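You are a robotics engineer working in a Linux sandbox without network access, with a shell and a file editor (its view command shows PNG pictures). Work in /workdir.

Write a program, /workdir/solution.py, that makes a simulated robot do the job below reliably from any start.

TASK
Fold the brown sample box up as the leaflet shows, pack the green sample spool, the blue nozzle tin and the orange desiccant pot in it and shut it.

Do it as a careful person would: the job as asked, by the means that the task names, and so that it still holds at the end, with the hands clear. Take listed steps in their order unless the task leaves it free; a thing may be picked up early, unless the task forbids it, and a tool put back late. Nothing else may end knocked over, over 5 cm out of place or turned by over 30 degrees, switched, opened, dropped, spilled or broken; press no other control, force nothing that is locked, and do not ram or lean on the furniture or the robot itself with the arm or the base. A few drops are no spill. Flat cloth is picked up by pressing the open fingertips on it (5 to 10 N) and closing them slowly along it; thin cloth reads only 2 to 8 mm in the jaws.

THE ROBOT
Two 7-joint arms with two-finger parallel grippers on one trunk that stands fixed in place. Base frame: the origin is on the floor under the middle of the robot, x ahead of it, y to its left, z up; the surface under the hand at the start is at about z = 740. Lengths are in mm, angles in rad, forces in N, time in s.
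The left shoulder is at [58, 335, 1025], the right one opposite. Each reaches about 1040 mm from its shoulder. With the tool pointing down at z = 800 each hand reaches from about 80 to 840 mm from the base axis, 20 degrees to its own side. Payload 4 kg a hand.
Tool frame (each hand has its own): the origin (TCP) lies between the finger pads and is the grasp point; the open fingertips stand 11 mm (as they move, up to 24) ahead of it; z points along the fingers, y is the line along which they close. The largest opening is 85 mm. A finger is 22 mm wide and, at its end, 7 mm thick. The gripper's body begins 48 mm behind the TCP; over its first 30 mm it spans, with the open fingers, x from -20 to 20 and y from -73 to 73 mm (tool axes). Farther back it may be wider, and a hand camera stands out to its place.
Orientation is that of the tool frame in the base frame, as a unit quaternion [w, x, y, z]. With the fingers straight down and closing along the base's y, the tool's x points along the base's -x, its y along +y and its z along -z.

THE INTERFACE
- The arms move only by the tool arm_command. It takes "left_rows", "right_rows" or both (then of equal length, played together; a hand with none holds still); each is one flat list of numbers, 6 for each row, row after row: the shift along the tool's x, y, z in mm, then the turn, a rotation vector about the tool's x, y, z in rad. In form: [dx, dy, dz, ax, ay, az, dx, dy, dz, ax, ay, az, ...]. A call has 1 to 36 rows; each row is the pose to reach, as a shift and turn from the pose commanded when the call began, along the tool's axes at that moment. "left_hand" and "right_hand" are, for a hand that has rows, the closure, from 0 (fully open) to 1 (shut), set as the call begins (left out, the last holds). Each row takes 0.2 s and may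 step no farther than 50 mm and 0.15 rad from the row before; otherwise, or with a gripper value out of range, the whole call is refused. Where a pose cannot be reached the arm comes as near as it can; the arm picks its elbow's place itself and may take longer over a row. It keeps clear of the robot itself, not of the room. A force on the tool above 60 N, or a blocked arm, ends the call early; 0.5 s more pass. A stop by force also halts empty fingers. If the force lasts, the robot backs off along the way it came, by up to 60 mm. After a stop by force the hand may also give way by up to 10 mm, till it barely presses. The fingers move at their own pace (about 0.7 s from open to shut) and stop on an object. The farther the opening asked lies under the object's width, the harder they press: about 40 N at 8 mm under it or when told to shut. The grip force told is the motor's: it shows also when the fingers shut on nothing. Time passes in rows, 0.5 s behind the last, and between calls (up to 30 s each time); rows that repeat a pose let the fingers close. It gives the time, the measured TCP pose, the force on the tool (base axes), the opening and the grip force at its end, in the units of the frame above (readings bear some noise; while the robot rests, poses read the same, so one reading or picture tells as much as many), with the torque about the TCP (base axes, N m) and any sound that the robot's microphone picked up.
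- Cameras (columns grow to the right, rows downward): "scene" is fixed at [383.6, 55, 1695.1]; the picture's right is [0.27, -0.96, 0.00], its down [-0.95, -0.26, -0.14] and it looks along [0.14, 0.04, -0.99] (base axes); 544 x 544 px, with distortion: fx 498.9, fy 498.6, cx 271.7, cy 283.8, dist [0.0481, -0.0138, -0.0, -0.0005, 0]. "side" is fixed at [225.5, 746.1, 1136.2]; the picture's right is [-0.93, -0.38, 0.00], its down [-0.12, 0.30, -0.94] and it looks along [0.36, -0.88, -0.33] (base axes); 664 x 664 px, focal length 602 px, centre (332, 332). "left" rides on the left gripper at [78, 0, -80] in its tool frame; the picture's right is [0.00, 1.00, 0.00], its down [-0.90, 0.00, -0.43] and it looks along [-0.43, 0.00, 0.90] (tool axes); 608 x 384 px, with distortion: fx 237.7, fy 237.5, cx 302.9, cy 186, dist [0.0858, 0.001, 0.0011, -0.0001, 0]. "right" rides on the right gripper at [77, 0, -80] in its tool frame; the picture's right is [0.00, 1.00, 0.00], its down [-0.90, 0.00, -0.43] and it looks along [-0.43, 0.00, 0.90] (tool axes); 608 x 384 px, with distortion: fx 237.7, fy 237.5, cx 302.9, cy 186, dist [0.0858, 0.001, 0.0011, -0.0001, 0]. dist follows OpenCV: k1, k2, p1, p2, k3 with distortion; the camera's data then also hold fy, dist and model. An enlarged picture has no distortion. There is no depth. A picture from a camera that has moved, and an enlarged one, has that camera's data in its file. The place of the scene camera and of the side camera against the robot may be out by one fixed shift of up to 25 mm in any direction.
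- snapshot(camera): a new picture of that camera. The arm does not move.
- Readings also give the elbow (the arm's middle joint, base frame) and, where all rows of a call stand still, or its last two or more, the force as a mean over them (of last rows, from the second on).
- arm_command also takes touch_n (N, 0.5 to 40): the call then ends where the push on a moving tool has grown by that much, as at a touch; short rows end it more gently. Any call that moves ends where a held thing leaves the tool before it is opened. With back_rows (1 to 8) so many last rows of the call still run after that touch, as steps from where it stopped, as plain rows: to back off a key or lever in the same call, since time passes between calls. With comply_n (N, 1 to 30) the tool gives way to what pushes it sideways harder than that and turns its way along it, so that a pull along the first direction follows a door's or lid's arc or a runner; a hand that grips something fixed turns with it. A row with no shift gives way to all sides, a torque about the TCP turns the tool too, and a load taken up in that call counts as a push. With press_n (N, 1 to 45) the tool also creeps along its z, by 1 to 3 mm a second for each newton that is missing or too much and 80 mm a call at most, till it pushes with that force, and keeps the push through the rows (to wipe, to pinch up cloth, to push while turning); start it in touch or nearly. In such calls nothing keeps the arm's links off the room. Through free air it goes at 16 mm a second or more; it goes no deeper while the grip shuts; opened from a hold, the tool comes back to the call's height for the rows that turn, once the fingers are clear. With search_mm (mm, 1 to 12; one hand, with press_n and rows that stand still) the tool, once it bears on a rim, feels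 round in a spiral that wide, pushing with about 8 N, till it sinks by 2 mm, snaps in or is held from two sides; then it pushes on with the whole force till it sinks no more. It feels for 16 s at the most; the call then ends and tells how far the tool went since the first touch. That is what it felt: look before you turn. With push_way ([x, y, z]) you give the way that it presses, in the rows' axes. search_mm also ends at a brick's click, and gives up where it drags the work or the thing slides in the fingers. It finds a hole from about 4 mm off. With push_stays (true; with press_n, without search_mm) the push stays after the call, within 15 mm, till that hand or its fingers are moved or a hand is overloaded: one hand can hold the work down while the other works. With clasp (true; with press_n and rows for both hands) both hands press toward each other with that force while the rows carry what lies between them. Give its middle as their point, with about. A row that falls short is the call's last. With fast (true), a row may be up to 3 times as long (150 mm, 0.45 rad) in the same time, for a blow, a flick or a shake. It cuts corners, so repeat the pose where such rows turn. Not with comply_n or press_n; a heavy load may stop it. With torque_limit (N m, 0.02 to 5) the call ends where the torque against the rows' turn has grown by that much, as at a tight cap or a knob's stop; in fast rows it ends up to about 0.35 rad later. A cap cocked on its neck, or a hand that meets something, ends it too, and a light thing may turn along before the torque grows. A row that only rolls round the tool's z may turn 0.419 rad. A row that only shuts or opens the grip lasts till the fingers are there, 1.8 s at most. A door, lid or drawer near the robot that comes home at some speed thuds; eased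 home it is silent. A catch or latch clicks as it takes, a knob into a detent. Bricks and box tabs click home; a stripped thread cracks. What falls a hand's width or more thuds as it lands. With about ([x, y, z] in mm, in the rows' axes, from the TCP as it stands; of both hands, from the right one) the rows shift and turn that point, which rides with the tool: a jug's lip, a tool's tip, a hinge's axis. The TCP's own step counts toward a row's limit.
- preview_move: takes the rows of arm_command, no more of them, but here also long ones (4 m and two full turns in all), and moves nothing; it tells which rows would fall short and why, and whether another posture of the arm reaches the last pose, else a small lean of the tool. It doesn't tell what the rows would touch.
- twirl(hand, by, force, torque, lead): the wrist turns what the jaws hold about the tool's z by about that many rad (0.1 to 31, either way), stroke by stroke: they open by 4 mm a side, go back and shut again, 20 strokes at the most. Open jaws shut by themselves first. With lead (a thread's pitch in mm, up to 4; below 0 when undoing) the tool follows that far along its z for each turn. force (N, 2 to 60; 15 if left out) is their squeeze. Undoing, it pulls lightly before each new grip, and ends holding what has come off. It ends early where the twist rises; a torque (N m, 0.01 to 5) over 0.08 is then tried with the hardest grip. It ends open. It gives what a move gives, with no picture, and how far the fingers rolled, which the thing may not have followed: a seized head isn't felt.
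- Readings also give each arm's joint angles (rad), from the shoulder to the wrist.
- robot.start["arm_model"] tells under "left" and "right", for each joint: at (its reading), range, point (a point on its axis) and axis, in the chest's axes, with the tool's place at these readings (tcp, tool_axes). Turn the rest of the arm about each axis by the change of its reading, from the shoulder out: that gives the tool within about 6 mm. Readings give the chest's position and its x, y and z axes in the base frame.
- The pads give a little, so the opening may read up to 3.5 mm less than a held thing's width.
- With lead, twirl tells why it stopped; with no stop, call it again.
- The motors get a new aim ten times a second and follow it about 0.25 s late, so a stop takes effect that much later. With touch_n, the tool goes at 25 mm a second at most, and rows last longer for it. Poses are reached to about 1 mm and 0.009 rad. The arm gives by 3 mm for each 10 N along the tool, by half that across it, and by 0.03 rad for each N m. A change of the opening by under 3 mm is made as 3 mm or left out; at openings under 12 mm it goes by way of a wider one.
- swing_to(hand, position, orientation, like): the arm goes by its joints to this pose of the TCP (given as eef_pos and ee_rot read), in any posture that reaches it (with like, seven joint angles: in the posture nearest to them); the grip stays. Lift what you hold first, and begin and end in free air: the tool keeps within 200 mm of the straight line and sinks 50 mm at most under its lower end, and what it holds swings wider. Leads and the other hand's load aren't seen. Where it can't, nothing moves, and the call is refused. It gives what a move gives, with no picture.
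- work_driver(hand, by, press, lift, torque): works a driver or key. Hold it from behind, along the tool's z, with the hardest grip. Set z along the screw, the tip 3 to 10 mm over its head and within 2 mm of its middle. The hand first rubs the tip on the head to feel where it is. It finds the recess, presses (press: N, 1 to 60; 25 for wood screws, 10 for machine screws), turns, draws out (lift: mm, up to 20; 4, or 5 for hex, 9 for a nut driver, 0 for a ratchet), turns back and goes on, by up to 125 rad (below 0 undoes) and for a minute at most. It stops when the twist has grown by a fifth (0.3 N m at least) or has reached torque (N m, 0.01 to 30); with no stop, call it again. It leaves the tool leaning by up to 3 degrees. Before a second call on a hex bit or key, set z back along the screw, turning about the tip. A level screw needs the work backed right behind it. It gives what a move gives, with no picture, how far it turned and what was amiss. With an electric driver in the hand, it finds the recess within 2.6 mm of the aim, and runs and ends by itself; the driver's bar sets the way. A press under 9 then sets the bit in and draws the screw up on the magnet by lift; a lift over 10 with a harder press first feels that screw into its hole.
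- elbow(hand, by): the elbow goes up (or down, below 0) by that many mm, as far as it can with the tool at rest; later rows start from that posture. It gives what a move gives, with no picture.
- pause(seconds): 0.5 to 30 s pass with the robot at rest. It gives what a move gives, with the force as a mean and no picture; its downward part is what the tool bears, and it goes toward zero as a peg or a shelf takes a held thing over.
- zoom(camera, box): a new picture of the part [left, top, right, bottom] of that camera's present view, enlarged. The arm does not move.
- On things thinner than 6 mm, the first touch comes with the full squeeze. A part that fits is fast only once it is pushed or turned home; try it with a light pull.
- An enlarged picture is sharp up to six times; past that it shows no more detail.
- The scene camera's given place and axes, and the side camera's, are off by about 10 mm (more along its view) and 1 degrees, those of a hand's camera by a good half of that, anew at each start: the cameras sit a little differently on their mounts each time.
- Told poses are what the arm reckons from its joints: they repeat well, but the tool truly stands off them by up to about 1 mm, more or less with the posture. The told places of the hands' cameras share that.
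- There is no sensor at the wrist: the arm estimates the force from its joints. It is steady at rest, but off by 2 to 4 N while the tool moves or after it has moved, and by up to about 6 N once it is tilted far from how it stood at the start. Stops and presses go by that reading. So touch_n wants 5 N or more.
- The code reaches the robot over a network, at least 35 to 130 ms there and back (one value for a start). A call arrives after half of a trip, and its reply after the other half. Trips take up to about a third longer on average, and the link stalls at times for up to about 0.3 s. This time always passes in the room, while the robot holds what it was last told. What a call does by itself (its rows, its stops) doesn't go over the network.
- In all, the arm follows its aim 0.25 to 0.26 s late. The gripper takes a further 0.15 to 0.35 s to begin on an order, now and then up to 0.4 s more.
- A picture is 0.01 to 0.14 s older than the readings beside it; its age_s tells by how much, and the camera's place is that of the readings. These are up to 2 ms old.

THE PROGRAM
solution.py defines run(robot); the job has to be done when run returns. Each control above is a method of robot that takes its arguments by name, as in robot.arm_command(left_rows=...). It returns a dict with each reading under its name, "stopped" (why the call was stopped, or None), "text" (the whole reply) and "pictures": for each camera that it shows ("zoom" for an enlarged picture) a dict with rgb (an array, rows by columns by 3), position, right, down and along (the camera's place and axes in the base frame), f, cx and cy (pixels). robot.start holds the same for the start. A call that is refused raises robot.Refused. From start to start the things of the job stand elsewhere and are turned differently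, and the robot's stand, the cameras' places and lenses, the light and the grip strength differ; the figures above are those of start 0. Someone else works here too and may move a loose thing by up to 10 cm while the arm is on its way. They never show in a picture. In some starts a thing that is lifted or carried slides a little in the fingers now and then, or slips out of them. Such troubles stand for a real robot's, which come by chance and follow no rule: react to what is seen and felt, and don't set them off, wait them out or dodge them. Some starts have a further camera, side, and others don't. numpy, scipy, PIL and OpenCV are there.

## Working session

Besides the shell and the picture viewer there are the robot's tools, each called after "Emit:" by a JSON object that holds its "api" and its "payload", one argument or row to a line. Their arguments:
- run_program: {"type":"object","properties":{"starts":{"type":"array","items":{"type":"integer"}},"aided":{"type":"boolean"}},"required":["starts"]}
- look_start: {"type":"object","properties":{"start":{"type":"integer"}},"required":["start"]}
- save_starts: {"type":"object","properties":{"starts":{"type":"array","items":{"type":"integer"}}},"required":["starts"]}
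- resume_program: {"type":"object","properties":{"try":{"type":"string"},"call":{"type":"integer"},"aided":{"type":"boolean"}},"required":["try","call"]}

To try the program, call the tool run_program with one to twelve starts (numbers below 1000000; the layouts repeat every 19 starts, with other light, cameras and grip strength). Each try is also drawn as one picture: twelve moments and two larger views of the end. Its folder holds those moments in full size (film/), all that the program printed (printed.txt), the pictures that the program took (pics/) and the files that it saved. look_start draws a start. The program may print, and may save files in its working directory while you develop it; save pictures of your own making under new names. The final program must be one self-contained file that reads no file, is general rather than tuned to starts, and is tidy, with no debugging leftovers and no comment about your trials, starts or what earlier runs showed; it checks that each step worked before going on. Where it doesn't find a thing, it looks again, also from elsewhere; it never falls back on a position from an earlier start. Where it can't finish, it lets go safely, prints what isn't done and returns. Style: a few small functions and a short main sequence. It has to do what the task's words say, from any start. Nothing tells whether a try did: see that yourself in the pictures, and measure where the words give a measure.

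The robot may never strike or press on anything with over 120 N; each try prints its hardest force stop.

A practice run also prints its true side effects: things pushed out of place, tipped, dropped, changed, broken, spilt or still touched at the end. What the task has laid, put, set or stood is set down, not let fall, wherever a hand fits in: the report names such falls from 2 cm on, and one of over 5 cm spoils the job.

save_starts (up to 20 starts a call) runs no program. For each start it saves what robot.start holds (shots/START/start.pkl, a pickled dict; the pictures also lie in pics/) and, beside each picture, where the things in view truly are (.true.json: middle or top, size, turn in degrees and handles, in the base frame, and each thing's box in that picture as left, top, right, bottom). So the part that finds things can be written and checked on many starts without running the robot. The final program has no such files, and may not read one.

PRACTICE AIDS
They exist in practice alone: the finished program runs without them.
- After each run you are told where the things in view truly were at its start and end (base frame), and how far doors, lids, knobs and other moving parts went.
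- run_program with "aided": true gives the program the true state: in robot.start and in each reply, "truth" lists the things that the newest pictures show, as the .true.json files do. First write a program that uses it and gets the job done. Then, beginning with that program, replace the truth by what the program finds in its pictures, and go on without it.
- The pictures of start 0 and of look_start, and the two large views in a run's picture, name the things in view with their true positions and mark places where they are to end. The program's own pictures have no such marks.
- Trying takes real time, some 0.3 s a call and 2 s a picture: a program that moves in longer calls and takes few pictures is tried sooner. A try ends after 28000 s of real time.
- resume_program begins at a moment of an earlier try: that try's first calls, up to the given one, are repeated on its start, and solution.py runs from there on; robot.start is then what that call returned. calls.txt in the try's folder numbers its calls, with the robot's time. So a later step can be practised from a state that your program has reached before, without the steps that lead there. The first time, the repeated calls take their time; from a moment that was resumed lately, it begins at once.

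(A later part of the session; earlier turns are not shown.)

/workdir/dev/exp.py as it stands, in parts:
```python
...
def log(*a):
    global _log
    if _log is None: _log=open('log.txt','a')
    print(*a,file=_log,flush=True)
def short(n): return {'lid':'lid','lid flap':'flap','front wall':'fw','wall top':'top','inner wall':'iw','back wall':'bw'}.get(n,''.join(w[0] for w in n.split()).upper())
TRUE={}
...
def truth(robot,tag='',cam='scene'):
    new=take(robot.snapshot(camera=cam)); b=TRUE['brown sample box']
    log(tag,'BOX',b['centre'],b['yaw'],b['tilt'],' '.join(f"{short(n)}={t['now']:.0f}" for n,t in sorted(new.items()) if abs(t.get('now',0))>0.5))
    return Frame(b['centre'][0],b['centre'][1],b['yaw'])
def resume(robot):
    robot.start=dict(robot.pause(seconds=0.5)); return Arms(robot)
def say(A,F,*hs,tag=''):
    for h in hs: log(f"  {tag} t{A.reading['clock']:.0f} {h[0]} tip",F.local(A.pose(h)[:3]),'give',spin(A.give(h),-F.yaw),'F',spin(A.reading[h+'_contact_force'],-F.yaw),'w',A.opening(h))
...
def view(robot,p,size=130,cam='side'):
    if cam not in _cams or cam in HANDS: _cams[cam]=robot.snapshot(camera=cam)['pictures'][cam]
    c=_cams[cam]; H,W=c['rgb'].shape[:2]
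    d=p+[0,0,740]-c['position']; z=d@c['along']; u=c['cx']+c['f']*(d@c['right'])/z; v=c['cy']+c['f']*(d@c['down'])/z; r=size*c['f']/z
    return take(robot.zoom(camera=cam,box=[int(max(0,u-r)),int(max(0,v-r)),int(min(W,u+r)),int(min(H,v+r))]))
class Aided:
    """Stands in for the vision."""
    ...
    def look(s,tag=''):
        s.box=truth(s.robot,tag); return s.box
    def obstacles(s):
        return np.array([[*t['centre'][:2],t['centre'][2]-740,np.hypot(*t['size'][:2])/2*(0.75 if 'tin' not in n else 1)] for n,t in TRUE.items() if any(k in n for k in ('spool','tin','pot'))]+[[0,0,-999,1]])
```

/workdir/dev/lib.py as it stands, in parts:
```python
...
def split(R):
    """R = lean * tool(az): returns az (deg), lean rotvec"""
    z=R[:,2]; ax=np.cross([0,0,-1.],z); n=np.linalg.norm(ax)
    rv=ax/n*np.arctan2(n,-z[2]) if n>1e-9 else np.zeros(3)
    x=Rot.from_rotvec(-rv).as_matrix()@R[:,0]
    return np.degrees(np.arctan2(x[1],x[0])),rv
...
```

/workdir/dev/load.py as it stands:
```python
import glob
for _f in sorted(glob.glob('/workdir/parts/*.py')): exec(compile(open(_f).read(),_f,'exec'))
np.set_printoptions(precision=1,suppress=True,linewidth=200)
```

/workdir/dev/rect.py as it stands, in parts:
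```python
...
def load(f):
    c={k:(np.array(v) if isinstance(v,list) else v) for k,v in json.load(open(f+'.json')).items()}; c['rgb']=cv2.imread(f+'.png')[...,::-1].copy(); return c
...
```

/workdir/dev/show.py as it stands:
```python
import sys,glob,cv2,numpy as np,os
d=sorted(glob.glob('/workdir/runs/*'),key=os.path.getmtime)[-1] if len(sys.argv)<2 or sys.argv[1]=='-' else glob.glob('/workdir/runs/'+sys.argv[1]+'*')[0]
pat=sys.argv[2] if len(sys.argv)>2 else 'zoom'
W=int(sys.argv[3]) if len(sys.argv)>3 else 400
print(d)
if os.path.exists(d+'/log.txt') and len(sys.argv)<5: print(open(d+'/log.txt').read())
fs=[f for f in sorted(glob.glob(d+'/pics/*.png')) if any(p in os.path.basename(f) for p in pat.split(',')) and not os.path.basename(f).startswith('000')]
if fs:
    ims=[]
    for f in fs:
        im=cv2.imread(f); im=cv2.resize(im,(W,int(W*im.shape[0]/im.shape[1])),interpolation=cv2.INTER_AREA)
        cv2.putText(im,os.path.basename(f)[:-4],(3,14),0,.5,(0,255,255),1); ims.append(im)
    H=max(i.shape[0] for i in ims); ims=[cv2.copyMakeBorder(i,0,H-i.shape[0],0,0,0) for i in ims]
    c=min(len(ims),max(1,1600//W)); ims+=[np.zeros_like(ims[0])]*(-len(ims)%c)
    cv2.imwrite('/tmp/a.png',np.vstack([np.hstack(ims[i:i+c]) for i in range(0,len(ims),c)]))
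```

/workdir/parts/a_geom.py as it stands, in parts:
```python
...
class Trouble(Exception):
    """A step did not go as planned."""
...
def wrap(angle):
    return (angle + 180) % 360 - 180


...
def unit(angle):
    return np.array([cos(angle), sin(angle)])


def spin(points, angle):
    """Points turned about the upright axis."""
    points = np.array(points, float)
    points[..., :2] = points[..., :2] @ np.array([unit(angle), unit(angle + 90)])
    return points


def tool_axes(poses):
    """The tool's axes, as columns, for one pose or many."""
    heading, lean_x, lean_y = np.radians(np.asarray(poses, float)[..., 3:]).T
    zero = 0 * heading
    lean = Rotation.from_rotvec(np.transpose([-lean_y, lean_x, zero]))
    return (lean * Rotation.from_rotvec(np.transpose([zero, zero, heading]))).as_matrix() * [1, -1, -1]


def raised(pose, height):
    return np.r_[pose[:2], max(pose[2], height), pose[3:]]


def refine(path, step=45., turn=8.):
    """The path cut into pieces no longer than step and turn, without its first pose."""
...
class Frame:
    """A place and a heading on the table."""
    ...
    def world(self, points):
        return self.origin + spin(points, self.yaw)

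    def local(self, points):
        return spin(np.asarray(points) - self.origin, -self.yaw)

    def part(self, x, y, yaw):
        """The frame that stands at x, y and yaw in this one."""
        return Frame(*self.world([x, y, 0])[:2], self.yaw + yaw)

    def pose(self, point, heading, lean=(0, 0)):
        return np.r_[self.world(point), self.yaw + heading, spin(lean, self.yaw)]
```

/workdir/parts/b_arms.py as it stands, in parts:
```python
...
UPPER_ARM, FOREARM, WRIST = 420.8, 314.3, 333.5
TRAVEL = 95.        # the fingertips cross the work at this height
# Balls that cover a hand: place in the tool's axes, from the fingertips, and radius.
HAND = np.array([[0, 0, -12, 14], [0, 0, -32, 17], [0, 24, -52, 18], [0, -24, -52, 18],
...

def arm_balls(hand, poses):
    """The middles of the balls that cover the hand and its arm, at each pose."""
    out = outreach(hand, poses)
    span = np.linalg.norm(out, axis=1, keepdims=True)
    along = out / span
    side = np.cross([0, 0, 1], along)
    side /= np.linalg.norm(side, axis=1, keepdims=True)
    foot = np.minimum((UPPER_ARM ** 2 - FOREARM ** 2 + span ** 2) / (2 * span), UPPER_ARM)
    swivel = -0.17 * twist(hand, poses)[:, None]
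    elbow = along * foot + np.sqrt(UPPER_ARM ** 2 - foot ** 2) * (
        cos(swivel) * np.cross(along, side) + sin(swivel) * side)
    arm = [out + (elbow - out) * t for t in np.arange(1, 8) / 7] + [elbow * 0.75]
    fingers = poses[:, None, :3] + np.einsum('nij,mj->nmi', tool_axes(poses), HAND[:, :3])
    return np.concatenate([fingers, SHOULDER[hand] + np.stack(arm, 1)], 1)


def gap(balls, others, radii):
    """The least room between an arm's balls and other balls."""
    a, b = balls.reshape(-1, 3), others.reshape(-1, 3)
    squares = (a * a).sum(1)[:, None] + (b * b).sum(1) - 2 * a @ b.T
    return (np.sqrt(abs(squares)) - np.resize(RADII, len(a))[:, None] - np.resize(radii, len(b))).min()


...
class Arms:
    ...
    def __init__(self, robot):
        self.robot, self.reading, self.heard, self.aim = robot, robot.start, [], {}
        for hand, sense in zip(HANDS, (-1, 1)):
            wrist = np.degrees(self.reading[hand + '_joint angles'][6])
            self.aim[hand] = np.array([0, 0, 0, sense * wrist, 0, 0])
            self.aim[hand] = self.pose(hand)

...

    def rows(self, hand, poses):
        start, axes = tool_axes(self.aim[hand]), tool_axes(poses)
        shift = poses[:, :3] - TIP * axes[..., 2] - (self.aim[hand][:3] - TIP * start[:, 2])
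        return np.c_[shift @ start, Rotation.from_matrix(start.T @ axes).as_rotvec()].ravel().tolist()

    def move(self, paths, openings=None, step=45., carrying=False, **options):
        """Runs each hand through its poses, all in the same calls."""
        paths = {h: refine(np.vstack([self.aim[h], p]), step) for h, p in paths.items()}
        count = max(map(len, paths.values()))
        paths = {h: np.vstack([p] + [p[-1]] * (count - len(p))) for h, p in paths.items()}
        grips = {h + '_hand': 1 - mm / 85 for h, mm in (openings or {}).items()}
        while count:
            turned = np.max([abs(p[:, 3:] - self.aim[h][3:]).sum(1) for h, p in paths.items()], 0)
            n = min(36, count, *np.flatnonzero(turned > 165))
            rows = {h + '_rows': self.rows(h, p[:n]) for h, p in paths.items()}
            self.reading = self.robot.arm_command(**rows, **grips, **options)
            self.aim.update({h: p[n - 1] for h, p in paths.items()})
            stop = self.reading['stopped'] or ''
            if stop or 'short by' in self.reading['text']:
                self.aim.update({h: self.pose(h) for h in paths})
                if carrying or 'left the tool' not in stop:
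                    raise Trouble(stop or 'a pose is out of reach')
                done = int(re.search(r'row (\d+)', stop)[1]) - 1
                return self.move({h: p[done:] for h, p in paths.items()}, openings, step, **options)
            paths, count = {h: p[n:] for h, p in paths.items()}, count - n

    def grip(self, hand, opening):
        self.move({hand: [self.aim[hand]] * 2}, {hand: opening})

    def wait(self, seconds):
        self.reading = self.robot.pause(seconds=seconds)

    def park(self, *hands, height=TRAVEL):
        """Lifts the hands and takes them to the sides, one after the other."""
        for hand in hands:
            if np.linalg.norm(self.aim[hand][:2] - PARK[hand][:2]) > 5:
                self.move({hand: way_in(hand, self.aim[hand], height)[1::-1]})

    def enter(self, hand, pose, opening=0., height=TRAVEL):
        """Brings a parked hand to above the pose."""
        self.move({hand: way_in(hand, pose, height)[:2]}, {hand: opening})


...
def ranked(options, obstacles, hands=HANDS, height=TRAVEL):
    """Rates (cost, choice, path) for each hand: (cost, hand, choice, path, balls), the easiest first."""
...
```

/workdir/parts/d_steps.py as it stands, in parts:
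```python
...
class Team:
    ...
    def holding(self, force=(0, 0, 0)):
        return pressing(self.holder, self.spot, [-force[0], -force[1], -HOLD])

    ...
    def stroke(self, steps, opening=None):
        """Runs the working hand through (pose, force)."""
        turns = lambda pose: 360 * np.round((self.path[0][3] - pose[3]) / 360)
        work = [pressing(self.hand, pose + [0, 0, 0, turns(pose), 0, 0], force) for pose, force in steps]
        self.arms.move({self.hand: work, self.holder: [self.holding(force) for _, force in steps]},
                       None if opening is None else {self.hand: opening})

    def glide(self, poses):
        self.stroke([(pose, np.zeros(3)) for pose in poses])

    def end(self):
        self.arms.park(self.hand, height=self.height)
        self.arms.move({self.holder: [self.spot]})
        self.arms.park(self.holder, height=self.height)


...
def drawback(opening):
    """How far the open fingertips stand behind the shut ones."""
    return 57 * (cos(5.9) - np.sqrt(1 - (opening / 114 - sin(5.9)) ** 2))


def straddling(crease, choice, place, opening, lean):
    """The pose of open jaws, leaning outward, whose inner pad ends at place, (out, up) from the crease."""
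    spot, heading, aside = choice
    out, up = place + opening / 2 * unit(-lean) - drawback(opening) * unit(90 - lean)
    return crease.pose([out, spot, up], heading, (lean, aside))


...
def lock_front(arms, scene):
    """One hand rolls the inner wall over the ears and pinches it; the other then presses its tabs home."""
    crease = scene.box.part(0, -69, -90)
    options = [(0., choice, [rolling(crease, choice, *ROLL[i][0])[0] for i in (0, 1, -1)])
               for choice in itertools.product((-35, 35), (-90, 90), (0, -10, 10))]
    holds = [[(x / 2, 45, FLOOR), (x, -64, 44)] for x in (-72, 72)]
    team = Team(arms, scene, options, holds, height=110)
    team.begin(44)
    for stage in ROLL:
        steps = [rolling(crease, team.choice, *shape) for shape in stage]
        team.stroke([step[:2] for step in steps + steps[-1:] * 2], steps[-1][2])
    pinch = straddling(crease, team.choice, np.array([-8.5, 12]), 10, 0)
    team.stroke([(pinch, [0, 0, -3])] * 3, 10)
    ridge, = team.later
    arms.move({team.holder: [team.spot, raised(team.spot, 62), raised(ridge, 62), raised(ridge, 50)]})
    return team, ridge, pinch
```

```bash
cd /workdir && head -5 runs/044_start10/calls.txt | cut -c1-200; sed -n '100,131p' runs/044_start10/calls.txt | tr '\n' ';'
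cat > solution.py <<'EOF'
import sys; sys.path.insert(0,'/workdir/dev')
from exp import *
def run(robot):
    A=resume(robot); S=Aided(robot); F=S.box
    h,g='right','left'
    def show(tag):
        say(A,F,h,g); log('   grip',A.reading[h+'_gripper_force'],A.reading.get('sound'),[l for l in A.reading['text'].split('\n') if 'ound' in l or 'click' in l]); truth(robot,tag); log({short(n):v['now'] for n,v in view(robot,F.world([0,-69,30]),110).items() if 'wall' in n})
    show('start')
    log(A.reading['text']); log(list(A.reading))
    r=robot.arm_command(right_rows=[0]*18,right_hand=1.); A.reading=r; log(r['text']); show('shut')
    r=robot.arm_command(right_rows=[0]*18,right_hand=1-14/85); A.reading=r; show('14')
    r=robot.arm_command(right_rows=[0]*18,right_hand=1.); A.reading=r; show('shut')
    A.aim[g]=A.pose(g); A.move({g:[raised(A.aim[g],62)]}); show('off')
    r=robot.arm_command(right_rows=[0]*18,right_hand=1-24/85); A.reading=r; show('24')
EOF
```

```text
1 2.6 s arm_command
2 4.8 s arm_command
3 4.9 s snapshot
4 10.1 s arm_command
5 12.9 s arm_command
100 267.1 s arm_command;101 269.2 s arm_command;102 270.8 s arm_command;103 271.6 s arm_command;104 274.4 s arm_command;105 274.5 s snapshot;106 274.6 s snapshot;107 274.8 s zoom;108 276.0 s arm_command;109 276.1 s snapshot;110 276.2 s zoom;111 277.4 s arm_command;112 277.6 s snapshot;113 277.7 s zoom;114 279.0 s arm_command;115 279.1 s snapshot;116 279.2 s zoom;117 280.5 s arm_command;118 280.6 s snapshot;119 280.7 s zoom;120 281.9 s arm_command;121 282.0 s snapshot;122 282.2 s zoom;123 283.4 s arm_command;124 283.5 s snapshot;125 283.6 s zoom;126 285.0 s arm_command;127 285.1 s snapshot;128 285.3 s zoom;129 287.9 s arm_command;130 290.9 s arm_command;131 291.0 s snapshot;
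```

Emit:
{"api": "resume_program", "payload": {
  "try": "044_start10",
  "call": 117,
  "aided": true
}}

```text
start 10: the program ran to its end; ended at 291 s after 20 calls; force stops 0; side effects: none; picture: runs/045_start10/film.png
truly, at the start (base frame, mm): brown sample box middle [417.0, 4.0, 741.0], turned -88.0 degrees; green sample spool middle [490.0, 235.0, 752.0], turned 70.0 degrees; brown sample box inside top [419.0, 4.0, 743.0], turned -88.0 degrees; blue nozzle tin middle [339.0, -200.0, 750.0], turned 106.0 degrees; orange desiccant pot middle [449.0, -205.0, 754.0], turned -25.0 degrees; brown sample box left back ear middle [502.0, 119.0, 741.0], turned to 0.0 degrees (shut 90.0, open 0.0); brown sample box left lid wing middle [590.0, 112.0, 741.0], turned to 0.0 degrees (shut 90.0, open 0.0); brown sample box left side middle [413.0, 116.0, 741.0], turned to 0.0 degrees (shut 90.0, open 0.0); brown sample box right back ear middle [510.0, -105.0, 741.0], turned to 0.0 degrees (shut 90.0, open 0.0); brown sample box back wall middle [507.0, 7.0, 741.0], turned to -0.0 degrees (shut 90.0, open 0.0); brown sample box lid middle [591.0, 10.0, 741.0], turned to -0.0 degrees (shut 90.0, open 0.0); brown sample box right side middle [421.0, -108.0, 741.0], turned to 0.0 degrees (shut 90.0, open 0.0); brown sample box right lid wing middle [597.0, -92.0, 741.0], turned to 0.0 degrees (shut 90.0, open 0.0); brown sample box lid flap middle [671.0, 13.0, 741.0], turned to 0.0 degrees (shut 90.0, open 0.0); brown sample box right front ear middle [329.0, -111.0, 741.0], turned to -0.0 degrees (shut 90.0, open 0.0); brown sample box left front ear middle [322.0, 113.0, 741.0], turned to -0.0 degrees (shut 90.0, open 0.0)
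truly, at the end (base frame, mm): brown sample box middle [414.0, 6.0, 741.0], turned -88.0 degrees; green sample spool middle [490.0, 235.0, 752.0], turned 70.0 degrees; brown sample box inside top [416.0, 6.0, 743.0], turned -88.0 degrees; blue nozzle tin middle [339.0, -200.0, 750.0], turned 106.0 degrees; orange desiccant pot middle [449.0, -205.0, 754.0], turned -25.0 degrees; brown sample box right front ear middle [351.0, -63.0, 763.0], turned to 89.5 degrees (shut 90.0, open 0.0); brown sample box wall top middle [348.0, 3.0, 783.0], turned to 82.4 degrees (shut 90.0, open 0.0); brown sample box inner wall middle [352.0, 3.0, 763.0], turned to 96.5 degrees (shut 90.0, open 0.0); brown sample box front wall middle [345.0, 3.0, 762.0], turned to 89.3 degrees (shut 90.0, open 0.0); brown sample box left front ear middle [345.0, 69.0, 763.0], turned to 89.5 degrees (shut 90.0, open 0.0); brown sample box left side middle [410.0, 98.0, 762.0], turned to 88.7 degrees (shut 90.0, open 0.0); brown sample box right side middle [418.0, -86.0, 762.0], turned to 88.7 degrees (shut 90.0, open 0.0); brown sample box right back ear middle [486.0, -60.0, 762.0], turned to 82.7 degrees (shut 90.0, open 0.0); brown sample box left back ear middle [480.0, 78.0, 762.0], turned to 81.1 degrees (shut 90.0, open 0.0); brown sample box back wall middle [504.0, 10.0, 741.0], turned to 0.0 degrees (shut 90.0, open 0.0); brown sample box lid middle [588.0, 13.0, 742.0], turned to 0.1 degrees (shut 90.0, open 0.0)
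truly, parts that move: brown sample box left back ear turns from 90 (shut) to 0 (open) degrees: 0 at the start, 0 to 81.2 on the way, 81.1 at the end; brown sample box left lid wing turns from 90 (shut) to 0 (open) degrees: 0 at the start, 0 to 0 on the way, 0 at the end; brown sample box left side turns from 90 (shut) to 0 (open) degrees: 0 at the start, 0 to 88.7 on the way, 88.7 at the end; brown sample box right back ear turns from 90 (shut) to 0 (open) degrees: 0 at the start, 0 to 82.7 on the way, 82.7 at the end; brown sample box back wall turns from 90 (shut) to 0 (open) degrees: -0 at the start, -0.8 to 0.4 on the way, 0 at the end; brown sample box lid turns from 90 (shut) to 0 (open) degrees: -0 at the start, -0.2 to 0.1 on the way, 0.1 at the end; brown sample box right side turns from 90 (shut) to 0 (open) degrees: 0 at the start, 0 to 88.7 on the way, 88.7 at the end; brown sample box right lid wing turns from 90 (shut) to 0 (open) degrees: 0 at the start, 0 to 0 on the way, -0 at the end
```

```bash
cd /workdir && python dev/show.py - zoom 400
```

```text
/workdir/runs/045_start10
 BOX [413.0, 5.0, 741.0] -88.0 0 fw=90 iw=108 LBE=81 LFE=90 LS=88 RBE=83 RFE=90 RS=88 top=71
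   t282 r tip [ 36.2 -65.   10.4] give [0. 0. 0.] F [-0.5 -0.5  1.4] w 10.5
   t282 l tip [-68.9 -61.9  44.6] give [0. 0. 0.] F [ 2.2  3.9 30.2] w 0.0
   grip 1.8 None []
start BOX [413.0, 5.0, 741.0] -88.0 0 fw=90 iw=108 LBE=81 LFE=90 LS=88 RBE=83 RFE=90 RS=88 top=71
{'top': 70.6, 'iw': 107.5, 'fw': 89.7, 'bw': -0.1}
clock: 281.6
left_eef_pos: [354.1, 78.0, 807.1]
left_ee_rot: [0.076, 0.903, 0.393, -0.157]
left_contact_force: [4.0, -2.1, 30.2]
left_mean force: [4.0, -2.08, 30.18]
left_torque: [-0.05, 0.37, -0.02]
left_gripper_width: 0.0
left_gripper_force: 17.9
left_joint angles: [0.187, 0.653, -0.356, 1.984, -0.218, 0.63, -1.121]
left_elbow: [310.2, 289.0, 1360.1]
right_eef_pos: [349.3, -33.5, 774.4]
right_ee_rot: [-0.001, 0.721, -0.693, -0.001]
right_contact_force: [-0.5, 0.5, 1.4]
right_mean force: [-0.54, 0.53, 1.42]
right_torque: [-0.17, 0.05, 0.1]
right_gripper_width: 10.5
right_gripper_force: 1.8
right_joint angles: [0.888, 0.661, 0.136, 1.967, -0.171, 0.522, -2.164]
right_elbow: [228.0, -133.1, 1355.9]
chest position: [-0.2, -0.0, 1024.8]
chest axes: [[1.0, 0.0, 0.0003], [0.0, 1.0, 0.0001], [-0.0003, -0.0001, 1.0]]
['stopped', 'text', 'clock', 'left_eef_pos', 'left_ee_rot', 'left_contact_force', 'left_mean force', 'left_torque', 'left_gripper_width', 'left_gripper_force', 'left_joint angles', 'left_elbow', 'right_eef_pos', 'right_ee_rot', 'right_contact_force', 'right_mean force', 'right_torque', 'right_gripper_width', 'right_gripper_force', 'right_joint angles', 'right_elbow', 'chest position', 'chest axes', 'truth', 'pictures']
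clock: 283.7
left_eef_pos: [354.1, 78.1, 806.9]
left_ee_rot: [0.076, 0.903, 0.393, -0.157]
left_contact_force: [4.3, -2.0, 30.2]
left_mean force: [4.22, -2.1, 30.2]
left_torque: [-0.06, 0.39, 0.0]
left_gripper_width: 0.0
left_gripper_force: 18.0
left_joint angles: [0.187, 0.653, -0.356, 1.984, -0.218, 0.628, -1.121]
left_elbow: [310.2, 289.0, 1360.1]
right_eef_pos: [348.9, -33.5, 774.4]
right_ee_rot: [-0.001, 0.721, -0.693, -0.001]
right_contact_force: [-0.9, -1.6, 1.6]
right_mean force: [-0.63, -0.86, 1.73]
right_torque: [0.17, 0.05, 0.11]
right_gripper_width: 9.2
right_gripper_force: 16.7
right_joint angles: [0.888, 0.661, 0.134, 1.967, -0.171, 0.522, -2.164]
right_elbow: [228.0, -133.1, 1355.9]
right joints allow a turn about the tool's z of: [1.745, -6.283]
chest position: [-0.2, -0.0, 1024.8]
chest axes: [[1.0, 0.0, 0.0003], [0.0, 1.0, 0.0001], [-0.0003, -0.0001, 1.0]]
   t284 r tip [ 36.2 -65.4  10.4] give [-0.  -0.4  0. ] F [ 1.6 -1.   1.6] w 9.2
   t284 l tip [-69.  -61.9  44.4] give [-0.1  0.  -0.2] F [ 2.1  4.2 30.2] w 0.0
   grip 16.7 None []
shut BOX [413.0, 5.0, 742.0] -88.0 0 fw=90 iw=108 LBE=81 LFE=90 LS=88 RBE=83 RS=88 top=72
{'top': 72.4, 'iw': 107.8, 'fw': 90.0, 'bw': -0.3}
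   t286 r tip [ 36.  -65.   10.7] give [-0.2  0.   0.3] F [0.6 1.  0.2] w 14.3
   t286 l tip [-69.3 -62.1  43.3] give [-0.3 -0.2 -1.3] F [ 2.1  4.2 28.1] w 0.0
   grip 0.1 None ['heard: click, click']
14 BOX [413.0, 6.0, 742.0] -88.0 1 bw=-1 fw=89 iw=96 LBE=81 LFE=90 LS=89 RBE=83 RS=89 top=83
{'top': 82.9, 'iw': 96.0, 'fw': 89.4, 'bw': -0.8}
   t287 r tip [ 36.1 -65.5  10.7] give [-0.1 -0.5  0.3] F [-0.  -0.2 -0.2] w 9.5
   t287 l tip [-69.3 -61.7  43.1] give [-0.3  0.2 -1.5] F [ 2.7  4.4 28. ] w 0.0
   grip 21.7 None []
shut BOX [413.0, 6.0, 742.0] -87.0 0 fw=90 iw=96 LBE=81 LFE=90 LS=89 RBE=83 RS=89 top=84
{'top': 84.3, 'iw': 96.3, 'fw': 89.5, 'bw': -0.4}
   t288 r tip [ 35.7 -64.   10.6] give [-0.5  1.1  0.2] F [-0.4  1.5  1.9] w 9.5
   t288 l tip [-71.7 -68.1  50.2] give [ -2.4  -6.4 -11.8] F [1.  0.5 1.1] w 0.0
   grip 22.2 None []
off BOX [414.0, 6.0, 742.0] -87.0 0 fw=90 iw=96 LBE=81 LFE=90 LS=89 RBE=83 RS=89 top=84
{'top': 84.2, 'iw': 96.4, 'fw': 89.5, 'bw': -0.0}
   t291 r tip [ 36.6 -65.6  10.5] give [ 0.5 -0.6  0.1] F [-1.9  0.4  0.9] w 24.5
   t291 l tip [-71.7 -67.9  50.4] give [ -2.4  -6.2 -11.6] F [1.  0.4 1.2] w 0.0
   grip 0.0 None []
24 BOX [414.0, 6.0, 741.0] -88.0 0 fw=89 iw=96 LBE=81 LFE=90 LS=89 RBE=83 RS=89 top=82
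{'top': 82.4, 'iw': 96.5, 'fw': 89.3, 'bw': 0.0}
```

```bash
cd /workdir
python - <<'EOF'
import re
p='parts/d_steps.py'; s=open(p).read()
i=s.index("    pinch = straddling(crease, team.choice, np.array([-8.5, 12]), 10, 0)")
s=s[:i]+'''    pinch = straddling(crease, team.choice, np.array([-8.5, 12]), 10, 0)
    team.glide([pinch] * 3, 10)
    clicks = arms.clicks
    team.shift(team.later[0], 62)
    for _ in range(4):
        team.glide([pinch] * 4, 0)
        team.glide([pinch] * 4, 15)
        if arms.clicks >= clicks + 2:
            break
    team.glide([pinch] * 3, 26)
    team.end()
    if arms.clicks < clicks + 2:
        raise Trouble('the tabs do not click')


# ---------------------------------------------------------------- packing

# Length, width and height, and the place in the box.
ITEMS = {'blue nozzle tin': ((59, 39, 20), (10, 10)),
         'green sample spool': ((56, 56, 24), (-45, 10)),
         'orange desiccant pot': ((35, 35, 28), (54, 10))}


def grasp(frame, size, heading, lean, height=0.):
    """The pose and opening of jaws that hold an item standing in this frame, at this height."""
    width = size[heading % 180 == 0]
    up = 5 + FINGER * abs(sin(lean)) - drawback(width)
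    aside = (up - size[2] / 2) * np.tan(np.radians(lean))
    return frame.pose([*aside * unit(heading), up + height], heading, lean * unit(heading)), width


def pack(arms, scene, name):
    size, place = ITEMS[name]
    item = scene.item(name)
    options = []
    for heading, lean, turn in itertools.product(range(0, 360, 15), (0, -12, 12, -24, 24), (0, 180)):
        if size[0] == size[1] or heading % 90 == 0:
            goal = scene.box.part(*place, turn + (90 if size[0] != size[1] else -heading))
            (pick, width), (put, _) = grasp(item, size, heading, lean), grasp(goal, size, heading, lean, 3)
            put[3] = pick[3] + wrap(put[3] - pick[3])
            options.append((abs(put[3] - pick[3]) / 90, width, [pick, pick + [0, 0, 55, 0, 0, 0], put + [0, 0, 52, 0, 0, 0], put]))
    _, hand, width, path, _ = ranked(options, scene.obstacles(name))[0]
    arms.enter(hand, path[0], width + 26)
    arms.move({hand: path[:1]})
    arms.grip(hand, width - 6)
    arms.move({hand: [*path[1:3], path[3] + [0, 0, 8, 0, 0, 0], path[3]]}, step=30, carrying=True)
    arms.grip(hand, width + 12)
    arms.park(hand)


def slide(arms, scene, frames):
    """Takes the tray by its front wall and slides it through these frames."""
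    options = [(0., None, refine(np.array([frame.pose([0, -65.6, 15], heading) for frame in [scene.box] * 2 + frames])))
               for heading in (0, 180)]
    _, hand, _, path, _ = ranked(options, scene.obstacles())[0]
    arms.enter(hand, path[0], 30)
    arms.move({hand: path[:1]})
    arms.grip(hand, 0)
    arms.move({hand: path}, step=20, carrying=True)
    arms.grip(hand, 30)
    arms.park(hand)
'''
s=s.replace('''    def glide(self, poses):
        self.stroke([(pose, np.zeros(3)) for pose in poses])
''','''    def glide(self, poses, opening=None):
        self.stroke([(pose, np.zeros(3)) for pose in poses], opening)

    def shift(self, spot, height):
        """Lets the holding hand press elsewhere."""
        way = [self.spot, raised(self.spot, height), raised(spot, height), spot]
        self.spot = spot
        self.arms.move({self.holder: way + [self.holding()]})
''')
open(p,'w').write(s)
p='parts/b_arms.py'; s=open(p).read()
s=s.replace("self.robot, self.reading, self.heard, self.aim = robot, robot.start, [], {}","self.robot, self.reading, self.clicks, self.aim = robot, robot.start, 0, {}")
s=s.replace('''    def rows(self, hand, poses):''','''    def call(self, control, **arguments):
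        self.reading = getattr(self.robot, control)(**arguments)
        self.clicks += ''.join(re.findall('heard:.*', self.reading['text'])).count('click')
        return self.reading

    def rows(self, hand, poses):''')
s=s.replace("self.reading = self.robot.arm_command(**rows, **grips, **options)","self.call('arm_command', **rows, **grips, **options)")
s=s.replace("self.reading = self.robot.pause(seconds=seconds)","self.call('pause', seconds=seconds)")
open(p,'w').write(s)
p='dev/exp.py'; s=open(p).read()
s=s.replace('''    def obstacles(s):''','''    def item(s,name):
        t=TRUE[name]; return Frame(*t['centre'][:2],t['yaw'])
    def obstacles(s,but=None):''').replace("if any(k in n for k in ('spool','tin','pot'))]","if n in ITEMS and n!=but]")
s+='''
def spy(A):
    """Logs stops and sounds."""
    call=A.call
    def c(control,**k):
        r=call(control,**k)
        h=re.findall('heard:.*',r['text'])
        if r['stopped'] or h or 'short by' in r['text']: log(f"  t{r['clock']:.0f}",(r['stopped'] or '')[:70],h,re.findall('.{30}short by.{40}',r['text']))
        return r
    A.call=c; return A
def items(F): log('  items',{n.split()[-1]:(F.local(np.array(t['centre'])-[0,0,740]).round().tolist(),round(wrap(t['yaw']-F.yaw)),t['tilt']) for n,t in TRUE.items() if n in ITEMS})
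'''
open(p,'w').write(s)
EOF
python -c "
import json
for t in json.load(open('shots/10/pics/000_scene.true.json')):
    if 'box' not in t['name']: print(t)
"
cat > solution.py <<'EOF'
import sys; sys.path.insert(0,'/workdir/dev')
from exp import *
def run(robot):
    A=spy(resume(robot)); S=Aided(robot); F=S.box
    lock_front(A,S); S.look('locked')
    for n in ITEMS:
        pack(A,S,n); S.look(n); items(S.box)
    F=S.box
    mid=F.world([0,60,0])
    frames=[F.part(0,-40,0)]+[Frame(*(mid-spin([0,100,0],y))[:2],y) for y in np.linspace(F.yaw,0,7)[1:]]+[Frame(440,-90,0)]
    slide(A,S,frames); S.look('turned'); items(S.box)
EOF
```

```text
Traceback (most recent call last):
  File "<string>", line 4, in <module>
    if 'box' not in t['name']: print(t)
                    ~^^^^^^^^
TypeError: string indices must be integers, not 'str'
```

```bash
cd /workdir && python -c "
import json
d=json.load(open('shots/10/pics/000_scene.true.json'))
print(d.keys())
for t in d[list(d)[-1]] if 'things' not in d else d['things']:
    if 'box' not in t['name'] or t['name']=='brown sample box': print(t)
"
```

```text
dict_keys(['time_s', 'things'])
{'name': 'brown sample box', 'centre': [417.0, 4.0, 741.0], 'size': [183.0, 138.0, 3.0], 'yaw': -88.0, 'tilt': 0, 'foot_top_z': [740.0, 743.0], 'box': [219, 249, 339, 359]}
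{'name': 'green sample spool', 'centre': [490.0, 235.0, 752.0], 'size': [56.0, 55.0, 24.0], 'yaw': 70.0, 'tilt': 0, 'foot_top_z': [740.0, 764.0], 'box': [186, 193, 215, 224]}
{'name': 'blue nozzle tin', 'centre': [339.0, -200.0, 750.0], 'size': [59.0, 39.0, 20.0], 'yaw': 106.0, 'tilt': 0, 'foot_top_z': [740.0, 760.0], 'box': [331, 384, 368, 413]}
{'name': 'orange desiccant pot', 'centre': [449.0, -205.0, 754.0], 'size': [35.0, 35.0, 28.0], 'yaw': -25.0, 'tilt': 0, 'foot_top_z': [740.0, 768.0], 'box': [372, 338, 393, 358]}
```

Emit:
{"api": "resume_program", "payload": {
  "try": "042_start10",
  "call": 88,
  "aided": true
}}

```text
start 10: the program crashed; ended at 328 s after 40 calls; force stops 0; side effects: none; picture: runs/046_start10/film.png
truly, at the start (base frame, mm): brown sample box middle [417.0, 4.0, 741.0], turned -88.0 degrees; green sample spool middle [490.0, 235.0, 752.0], turned 70.0 degrees; brown sample box inside top [419.0, 4.0, 743.0], turned -88.0 degrees; blue nozzle tin middle [339.0, -200.0, 750.0], turned 106.0 degrees; orange desiccant pot middle [449.0, -205.0, 754.0], turned -25.0 degrees; brown sample box left back ear middle [502.0, 119.0, 741.0], turned to 0.0 degrees (shut 90.0, open 0.0); brown sample box left lid wing middle [590.0, 112.0, 741.0], turned to 0.0 degrees (shut 90.0, open 0.0); brown sample box left side middle [413.0, 116.0, 741.0], turned to 0.0 degrees (shut 90.0, open 0.0); brown sample box right back ear middle [510.0, -105.0, 741.0], turned to 0.0 degrees (shut 90.0, open 0.0); brown sample box back wall middle [507.0, 7.0, 741.0], turned to -0.0 degrees (shut 90.0, open 0.0); brown sample box lid middle [591.0, 10.0, 741.0], turned to -0.0 degrees (shut 90.0, open 0.0); brown sample box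 right side middle [421.0, -108.0, 741.0], turned to 0.0 degrees (shut 90.0, open 0.0); brown sample box right lid wing middle [597.0, -92.0, 741.0], turned to 0.0 degrees (shut 90.0, open 0.0); brown sample box lid flap middle [671.0, 13.0, 741.0], turned to 0.0 degrees (shut 90.0, open 0.0); brown sample box right front ear middle [329.0, -111.0, 741.0], turned to -0.0 degrees (shut 90.0, open 0.0); brown sample box left front ear middle [322.0, 113.0, 741.0], turned to -0.0 degrees (shut 90.0, open 0.0)
truly, at the end (base frame, mm): brown sample box middle [413.0, 6.0, 741.0], turned -88.0 degrees; green sample spool middle [422.0, 51.0, 755.0], turned 60.0 degrees; brown sample box inside top [414.0, 6.0, 743.0], turned -88.0 degrees; blue nozzle tin middle [422.0, -1.0, 753.0], turned -179.0 degrees; orange desiccant pot middle [445.0, -114.0, 754.0], turned -25.0 degrees; brown sample box right side middle [417.0, -85.0, 762.0], turned to 89.4 degrees (shut 90.0, open 0.0); brown sample box right back ear middle [484.0, -59.0, 762.0], turned to 82.7 degrees (shut 90.0, open 0.0); brown sample box right front ear middle [350.0, -62.0, 762.0], turned to 89.5 degrees (shut 90.0, open 0.0); brown sample box wall top middle [347.0, 4.0, 782.0], turned to 92.2 degrees (shut 90.0, open 0.0); brown sample box inner wall middle [351.0, 4.0, 762.0], turned to 86.8 degrees (shut 90.0, open 0.0); brown sample box front wall middle [343.0, 3.0, 762.0], turned to 89.3 degrees (shut 90.0, open 0.0); brown sample box back wall middle [502.0, 10.0, 741.0], turned to 0.0 degrees (shut 90.0, open 0.0); brown sample box right lid wing middle [594.0, -88.0, 742.0], turned to -0.0 degrees (shut 90.0, open 0.0); brown sample box left back ear middle [479.0, 78.0, 762.0], turned to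 81.1 degrees (shut 90.0, open 0.0); brown sample box lid middle [587.0, 14.0, 742.0], turned to -0.0 degrees (shut 90.0, open 0.0); brown sample box left front ear middle [344.0, 70.0, 762.0], turned to 89.5 degrees (shut 90.0, open 0.0)
truly, parts that move: brown sample box left back ear turns from 90 (shut) to 0 (open) degrees: 0 at the start, 0 to 81.2 on the way, 81.1 at the end; brown sample box left lid wing turns from 90 (shut) to 0 (open) degrees: 0 at the start, 0 to 0 on the way, -0 at the end; brown sample box left side turns from 90 (shut) to 0 (open) degrees: 0 at the start, 0 to 89.4 on the way, 89.4 at the end; brown sample box right back ear turns from 90 (shut) to 0 (open) degrees: 0 at the start, 0 to 82.7 on the way, 82.7 at the end; brown sample box back wall turns from 90 (shut) to 0 (open) degrees: -0 at the start, -0.4 to 0.3 on the way, 0 at the end; brown sample box lid turns from 90 (shut) to 0 (open) degrees: -0 at the start, -0.1 to 0.1 on the way, -0 at the end; brown sample box right side turns from 90 (shut) to 0 (open) degrees: 0 at the start, 0 to 89.4 on the way, 89.4 at the end; brown sample box right lid wing turns from 90 (shut) to 0 (open) degrees: 0 at the start, 0 to 0 on the way, -0 at the end
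Traceback (most recent call last):
  File "solution.py", line 7, in run
    pack(A,S,n); S.look(n); items(S.box)
    ~~~~^^^^^^^
  File "/workdir/parts/d_steps.py", line 266, in pack
    arms.move({hand: [*path[1:3], path[3] + [0, 0, 8, 0, 0, 0], path[3]]}, step=30, carrying=True)
    ~~~~~~~~~^^^^^^^^^^^^^^^^^^^^^^^^^^^^^^^^^^^^^^^^^^^^^^^^^^^^^^^^^^^^^^^^^^^^^^^^^^^^^^^^^^^^^
  File "/workdir/parts/b_arms.py", line 130, in move
    raise Trouble(stop or 'a pose is out of reach')
load.Trouble: stopped in row 6 (right hand): the held thing left the tool; the commanded pose is now the measured one
```

```bash
cd /workdir && python dev/show.py - scene 400
```

```text
/workdir/runs/046_start10
 BOX [414.0, 4.0, 741.0] -88.0 0 iw=5 LBE=81 LFE=81 LS=82 RBE=83 RFE=79 RS=80
  t262 stopped in row 3 (right hand): the held thing left the tool; the comma [] []
  t271 stopped in row 8 (right hand): the held thing left the tool; the comma ['heard: click, click'] []
locked BOX [413.0, 6.0, 742.0] -88.0 0 LBE=81 LFE=90 LS=89 RBE=83 RFE=90 RS=89 top=92
blue nozzle tin BOX [413.0, 6.0, 741.0] -88.0 0 LBE=81 LFE=90 LS=89 RBE=83 RFE=90 RS=89 top=92
  items {'spool': ([-226.0, 85.0, 12.0], 158, 0), 'tin': ([7.0, 9.0, 13.0], -91, 0), 'pot': ([212.0, 29.0, 14.0], 63, 0)}
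green sample spool BOX [413.0, 6.0, 741.0] -88.0 0 LBE=81 LFE=90 LS=89 RBE=83 RFE=90 RS=89 top=92
  items {'spool': ([-45.0, 11.0, 15.0], 148, 0), 'tin': ([7.0, 9.0, 13.0], -91, 0), 'pot': ([212.0, 29.0, 14.0], 63, 0)}
  t328 stopped in row 6 (right hand): the held thing left the tool; the comma [] []
```

```bash
cd /workdir && python - <<'EOF'
p='parts/b_arms.py'; s=open(p).read()
old=s[s.index("# Balls that cover a hand"):s.index("RADII =")]
new='''# Balls that cover a hand: place in the tool's axes, from the fingertips, radius, and shift along y as it opens.
HAND = np.array([[x, y * side, -z, radius, share * side] for side in (-1, 1) for x, y, z, radius, share in
                 [(-5, 3, 7, 7, .5), (5, 3, 7, 7, .5), (0, 3, 22, 11, .5), (0, 8, 38, 13, .5), (0, 24, 52, 18, .4),
                  (0, 46, 76, 21, .1), (56, 25, 162, 23, 0)]]
                + [[0, 0, -80, 30, 0], [-36, 0, -116, 24, 0], [80, 0, -108, 24, 0], [52, 0, -130, 14, 0]]
                + [[0, 0, -z, 40, 0] for z in range(115, 270, 30)] + [[0, 0, -300, 44, 0], [0, 0, -WRIST, 44, 0]])
'''
s=s.replace(old,new)
s=s.replace("def arm_balls(hand, poses):","def arm_balls(hand, poses, opening=0.):")
s=s.replace("    fingers = poses[:, None, :3] + np.einsum('nij,mj->nmi', tool_axes(poses), HAND[:, :3])",
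"    places = HAND[:, :3] + np.outer(HAND[:, 4], [0, opening, 0])\n    fingers = poses[:, None, :3] + np.einsum('nij,mj->nmi', tool_axes(poses), places)")
open(p,'w').write(s)
p='parts/d_steps.py'; s=open(p).read()
old=s[s.index("def pack(arms"):s.index("def slide(")]
new='''def walls(box):
    """Small balls that cover the tray's walls."""
    corners = [(44, 69), (91.5, 66), (91.5, -66), (-91.5, -66), (-91.5, 66), (-44, 69)]
    rim = refine(np.pad(corners, [(0, 0), (0, 4)]), 8)[:, :3]
    return np.array([[*box.world(point + [0, 0, z]), 3] for point in rim for z in (10, 25, 40)])


def carry(arms, scene, name):
    """Picks an item up and sets it down at its place in the tray."""
    size, place = ITEMS[name]
    item, obstacles = scene.item(name), np.vstack([scene.obstacles(name), walls(scene.box)])
    options = []
    for heading, lean, turn in itertools.product(range(0, 360, 15), (0, -12, 12, -24, 24), (0, 180)):
        if size[0] == size[1] or heading % 90 == 0:
            goal = scene.box.part(*place, turn + (90 if size[0] != size[1] else -heading))
            (pick, width), (put, _) = grasp(item, size, heading, lean), grasp(goal, size, heading, lean, 3)
            put[3] = pick[3] + wrap(put[3] - pick[3])
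            room = min(gap(arm_balls('left', np.array([pick, raised(pick, 30)]), width + slack), obstacles[:, :3], obstacles[:, 3])
                       for slack in (0, 22))
            path = [pick, pick + [0, 0, 52, 0, 0, 0], put + [0, 0, 49, 0, 0, 0], put]
            options.append((abs(put[3] - pick[3]) / 90 + max(0, 8 - room) * 2, width, path))
    _, hand, width, path, _ = ranked(options, scene.obstacles(name))[0]
    arms.enter(hand, path[0], width + 22)
    arms.move({hand: path[:1]})
    arms.grip(hand, width - 6)
    try:
        arms.move({hand: [*path[1:3], path[3] + [0, 0, 8, 0, 0, 0], path[3]]}, step=30, carrying=True)
    except Trouble:
        pass
    arms.grip(hand, width + 12)
    arms.park(hand)


'''
s=s.replace(old,new)
open(p,'w').write(s)
EOF
cat > solution.py <<'EOF'
import sys; sys.path.insert(0,'/workdir/dev')
from exp import *
def run(robot):
    A=spy(resume(robot)); A.park('right','left'); S=Aided(robot); F=S.box; items(F)
    carry(A,S,'orange desiccant pot'); S.look(); items(S.box)
    F=S.box
    mid=F.world([0,60,0])
    frames=[F.part(0,-40,0)]+[Frame(*(mid-spin([0,100,0],y))[:2],y) for y in np.linspace(F.yaw,0,7)[1:]]+[Frame(440,-90,0)]
    slide(A,S,frames); S.look('turned'); items(S.box)
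EOF
tail -3 runs/046_start10/calls.txt
```

```text
126 324.0 s arm_command
127 326.1 s arm_command
128 327.8 s arm_command
```

Emit:
{"api": "resume_program", "payload": {
  "try": "046_start10",
  "call": 128,
  "aided": true
}}

```text
start 10: the program ran to its end; ended at 362 s after 17 calls; force stops 0; side effects: none; picture: runs/047_start10/film.png
truly, at the start (base frame, mm): brown sample box middle [417.0, 4.0, 741.0], turned -88.0 degrees; green sample spool middle [490.0, 235.0, 752.0], turned 70.0 degrees; brown sample box inside top [419.0, 4.0, 743.0], turned -88.0 degrees; blue nozzle tin middle [339.0, -200.0, 750.0], turned 106.0 degrees; orange desiccant pot middle [449.0, -205.0, 754.0], turned -25.0 degrees; brown sample box left back ear middle [502.0, 119.0, 741.0], turned to 0.0 degrees (shut 90.0, open 0.0); brown sample box left lid wing middle [590.0, 112.0, 741.0], turned to 0.0 degrees (shut 90.0, open 0.0); brown sample box left side middle [413.0, 116.0, 741.0], turned to 0.0 degrees (shut 90.0, open 0.0); brown sample box right back ear middle [510.0, -105.0, 741.0], turned to 0.0 degrees (shut 90.0, open 0.0); brown sample box back wall middle [507.0, 7.0, 741.0], turned to -0.0 degrees (shut 90.0, open 0.0); brown sample box lid middle [591.0, 10.0, 741.0], turned to -0.0 degrees (shut 90.0, open 0.0); brown sample box right side middle [421.0, -108.0, 741.0], turned to 0.0 degrees (shut 90.0, open 0.0); brown sample box right lid wing middle [597.0, -92.0, 741.0], turned to 0.0 degrees (shut 90.0, open 0.0); brown sample box lid flap middle [671.0, 13.0, 741.0], turned to 0.0 degrees (shut 90.0, open 0.0); brown sample box right front ear middle [329.0, -111.0, 741.0], turned to -0.0 degrees (shut 90.0, open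 0.0); brown sample box left front ear middle [322.0, 113.0, 741.0], turned to -0.0 degrees (shut 90.0, open 0.0)
truly, at the end (base frame, mm): brown sample box middle [441.0, -90.0, 741.0], turned 0.0 degrees; green sample spool middle [397.0, -79.0, 755.0], turned 149.0 degrees; brown sample box inside top [441.0, -88.0, 743.0], turned 0.0 degrees; blue nozzle tin middle [449.0, -81.0, 753.0], turned -91.0 degrees; orange desiccant pot middle [496.0, -81.0, 757.0], turned 75.0 degrees; yellow cloth middle [512.0, 529.0, 758.0], its own corners [[441.0, 600.0, 743.0], [511.0, 522.0, 743.0], [637.0, 484.0, 743.0], [444.0, 516.0, 743.0]], 25% lying open; brown sample box left front ear middle [375.0, -156.0, 762.0], turned to 89.5 degrees (shut 90.0, open 0.0); brown sample box wall top middle [441.0, -156.0, 783.0], turned to 89.9 degrees (shut 90.0, open 0.0); brown sample box front wall middle [441.0, -159.0, 762.0], turned to 89.3 degrees (shut 90.0, open 0.0); brown sample box inner wall middle [441.0, -152.0, 762.0], turned to 89.1 degrees (shut 90.0, open 0.0); brown sample box lid flap middle [441.0, 165.0, 742.0], turned to -0.0 degrees (shut 90.0, open 0.0); planet carrier middle [569.0, -546.0, 758.0], turned -81.0 degrees; brown sample box right front ear middle [507.0, -156.0, 762.0], turned to 89.5 degrees (shut 90.0, open 0.0); brown sample box left side middle [349.0, -90.0, 762.0], turned to 89.4 degrees (shut 90.0, open 0.0); ring gear middle [529.0, -672.0, 754.0], turned -108.0 degrees; brown sample box left lid wing middle [339.0, 87.0, 742.0], turned to 0.0 degrees (shut 90.0, open 0.0)
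truly, parts that move: brown sample box left back ear turns from 90 (shut) to 0 (open) degrees: 0 at the start, 0 to 81.2 on the way, 81.1 at the end; brown sample box left lid wing turns from 90 (shut) to 0 (open) degrees: 0 at the start, 0 to 0 on the way, 0 at the end; brown sample box left side turns from 90 (shut) to 0 (open) degrees: 0 at the start, 0 to 89.4 on the way, 89.4 at the end; brown sample box right back ear turns from 90 (shut) to 0 (open) degrees: 0 at the start, 0 to 82.7 on the way, 82.6 at the end; brown sample box back wall turns from 90 (shut) to 0 (open) degrees: -0 at the start, -0.4 to 0.3 on the way, 0 at the end; brown sample box lid turns from 90 (shut) to 0 (open) degrees: -0 at the start, -0.1 to 0.1 on the way, 0 at the end; brown sample box right side turns from 90 (shut) to 0 (open) degrees: 0 at the start, 0 to 89.4 on the way, 89.4 at the end; brown sample box right lid wing turns from 90 (shut) to 0 (open) degrees: 0 at the start, 0 to 0 on the way, -0 at the end
```

```bash
cd /workdir && python dev/show.py - scene 500; tail -2 $(ls -dt runs/* | head -1)/calls.txt
```

```text
/workdir/runs/047_start10
 BOX [413.0, 6.0, 741.0] -88.0 0 LBE=81 LFE=90 LS=89 RBE=83 RFE=90 RS=89 top=92
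  items {'spool': ([-45.0, 11.0, 15.0], 150, 0), 'tin': ([7.0, 9.0, 13.0], -91, 0), 'pot': ([126.0, 19.0, 14.0], 74, 0)}
 BOX [413.0, 6.0, 741.0] -88.0 0 LBE=81 LFE=90 LS=89 RBE=83 RFE=90 RS=89 top=92
  items {'spool': ([-45.0, 11.0, 15.0], 150, 0), 'tin': ([7.0, 9.0, 13.0], -91, 0), 'pot': ([54.0, 10.0, 17.0], 75, 0)}
turned BOX [441.0, -90.0, 741.0] 0.0 0 fw=89 iw=89 LFE=90 LS=89 RFE=90 top=90
  items {'spool': ([-44.0, 11.0, 15.0], 149, 0), 'tin': ([8.0, 9.0, 13.0], -91, 0), 'pot': ([55.0, 9.0, 17.0], 75, 0)}

144 362.2 s arm_command
145 362.3 s snapshot
```

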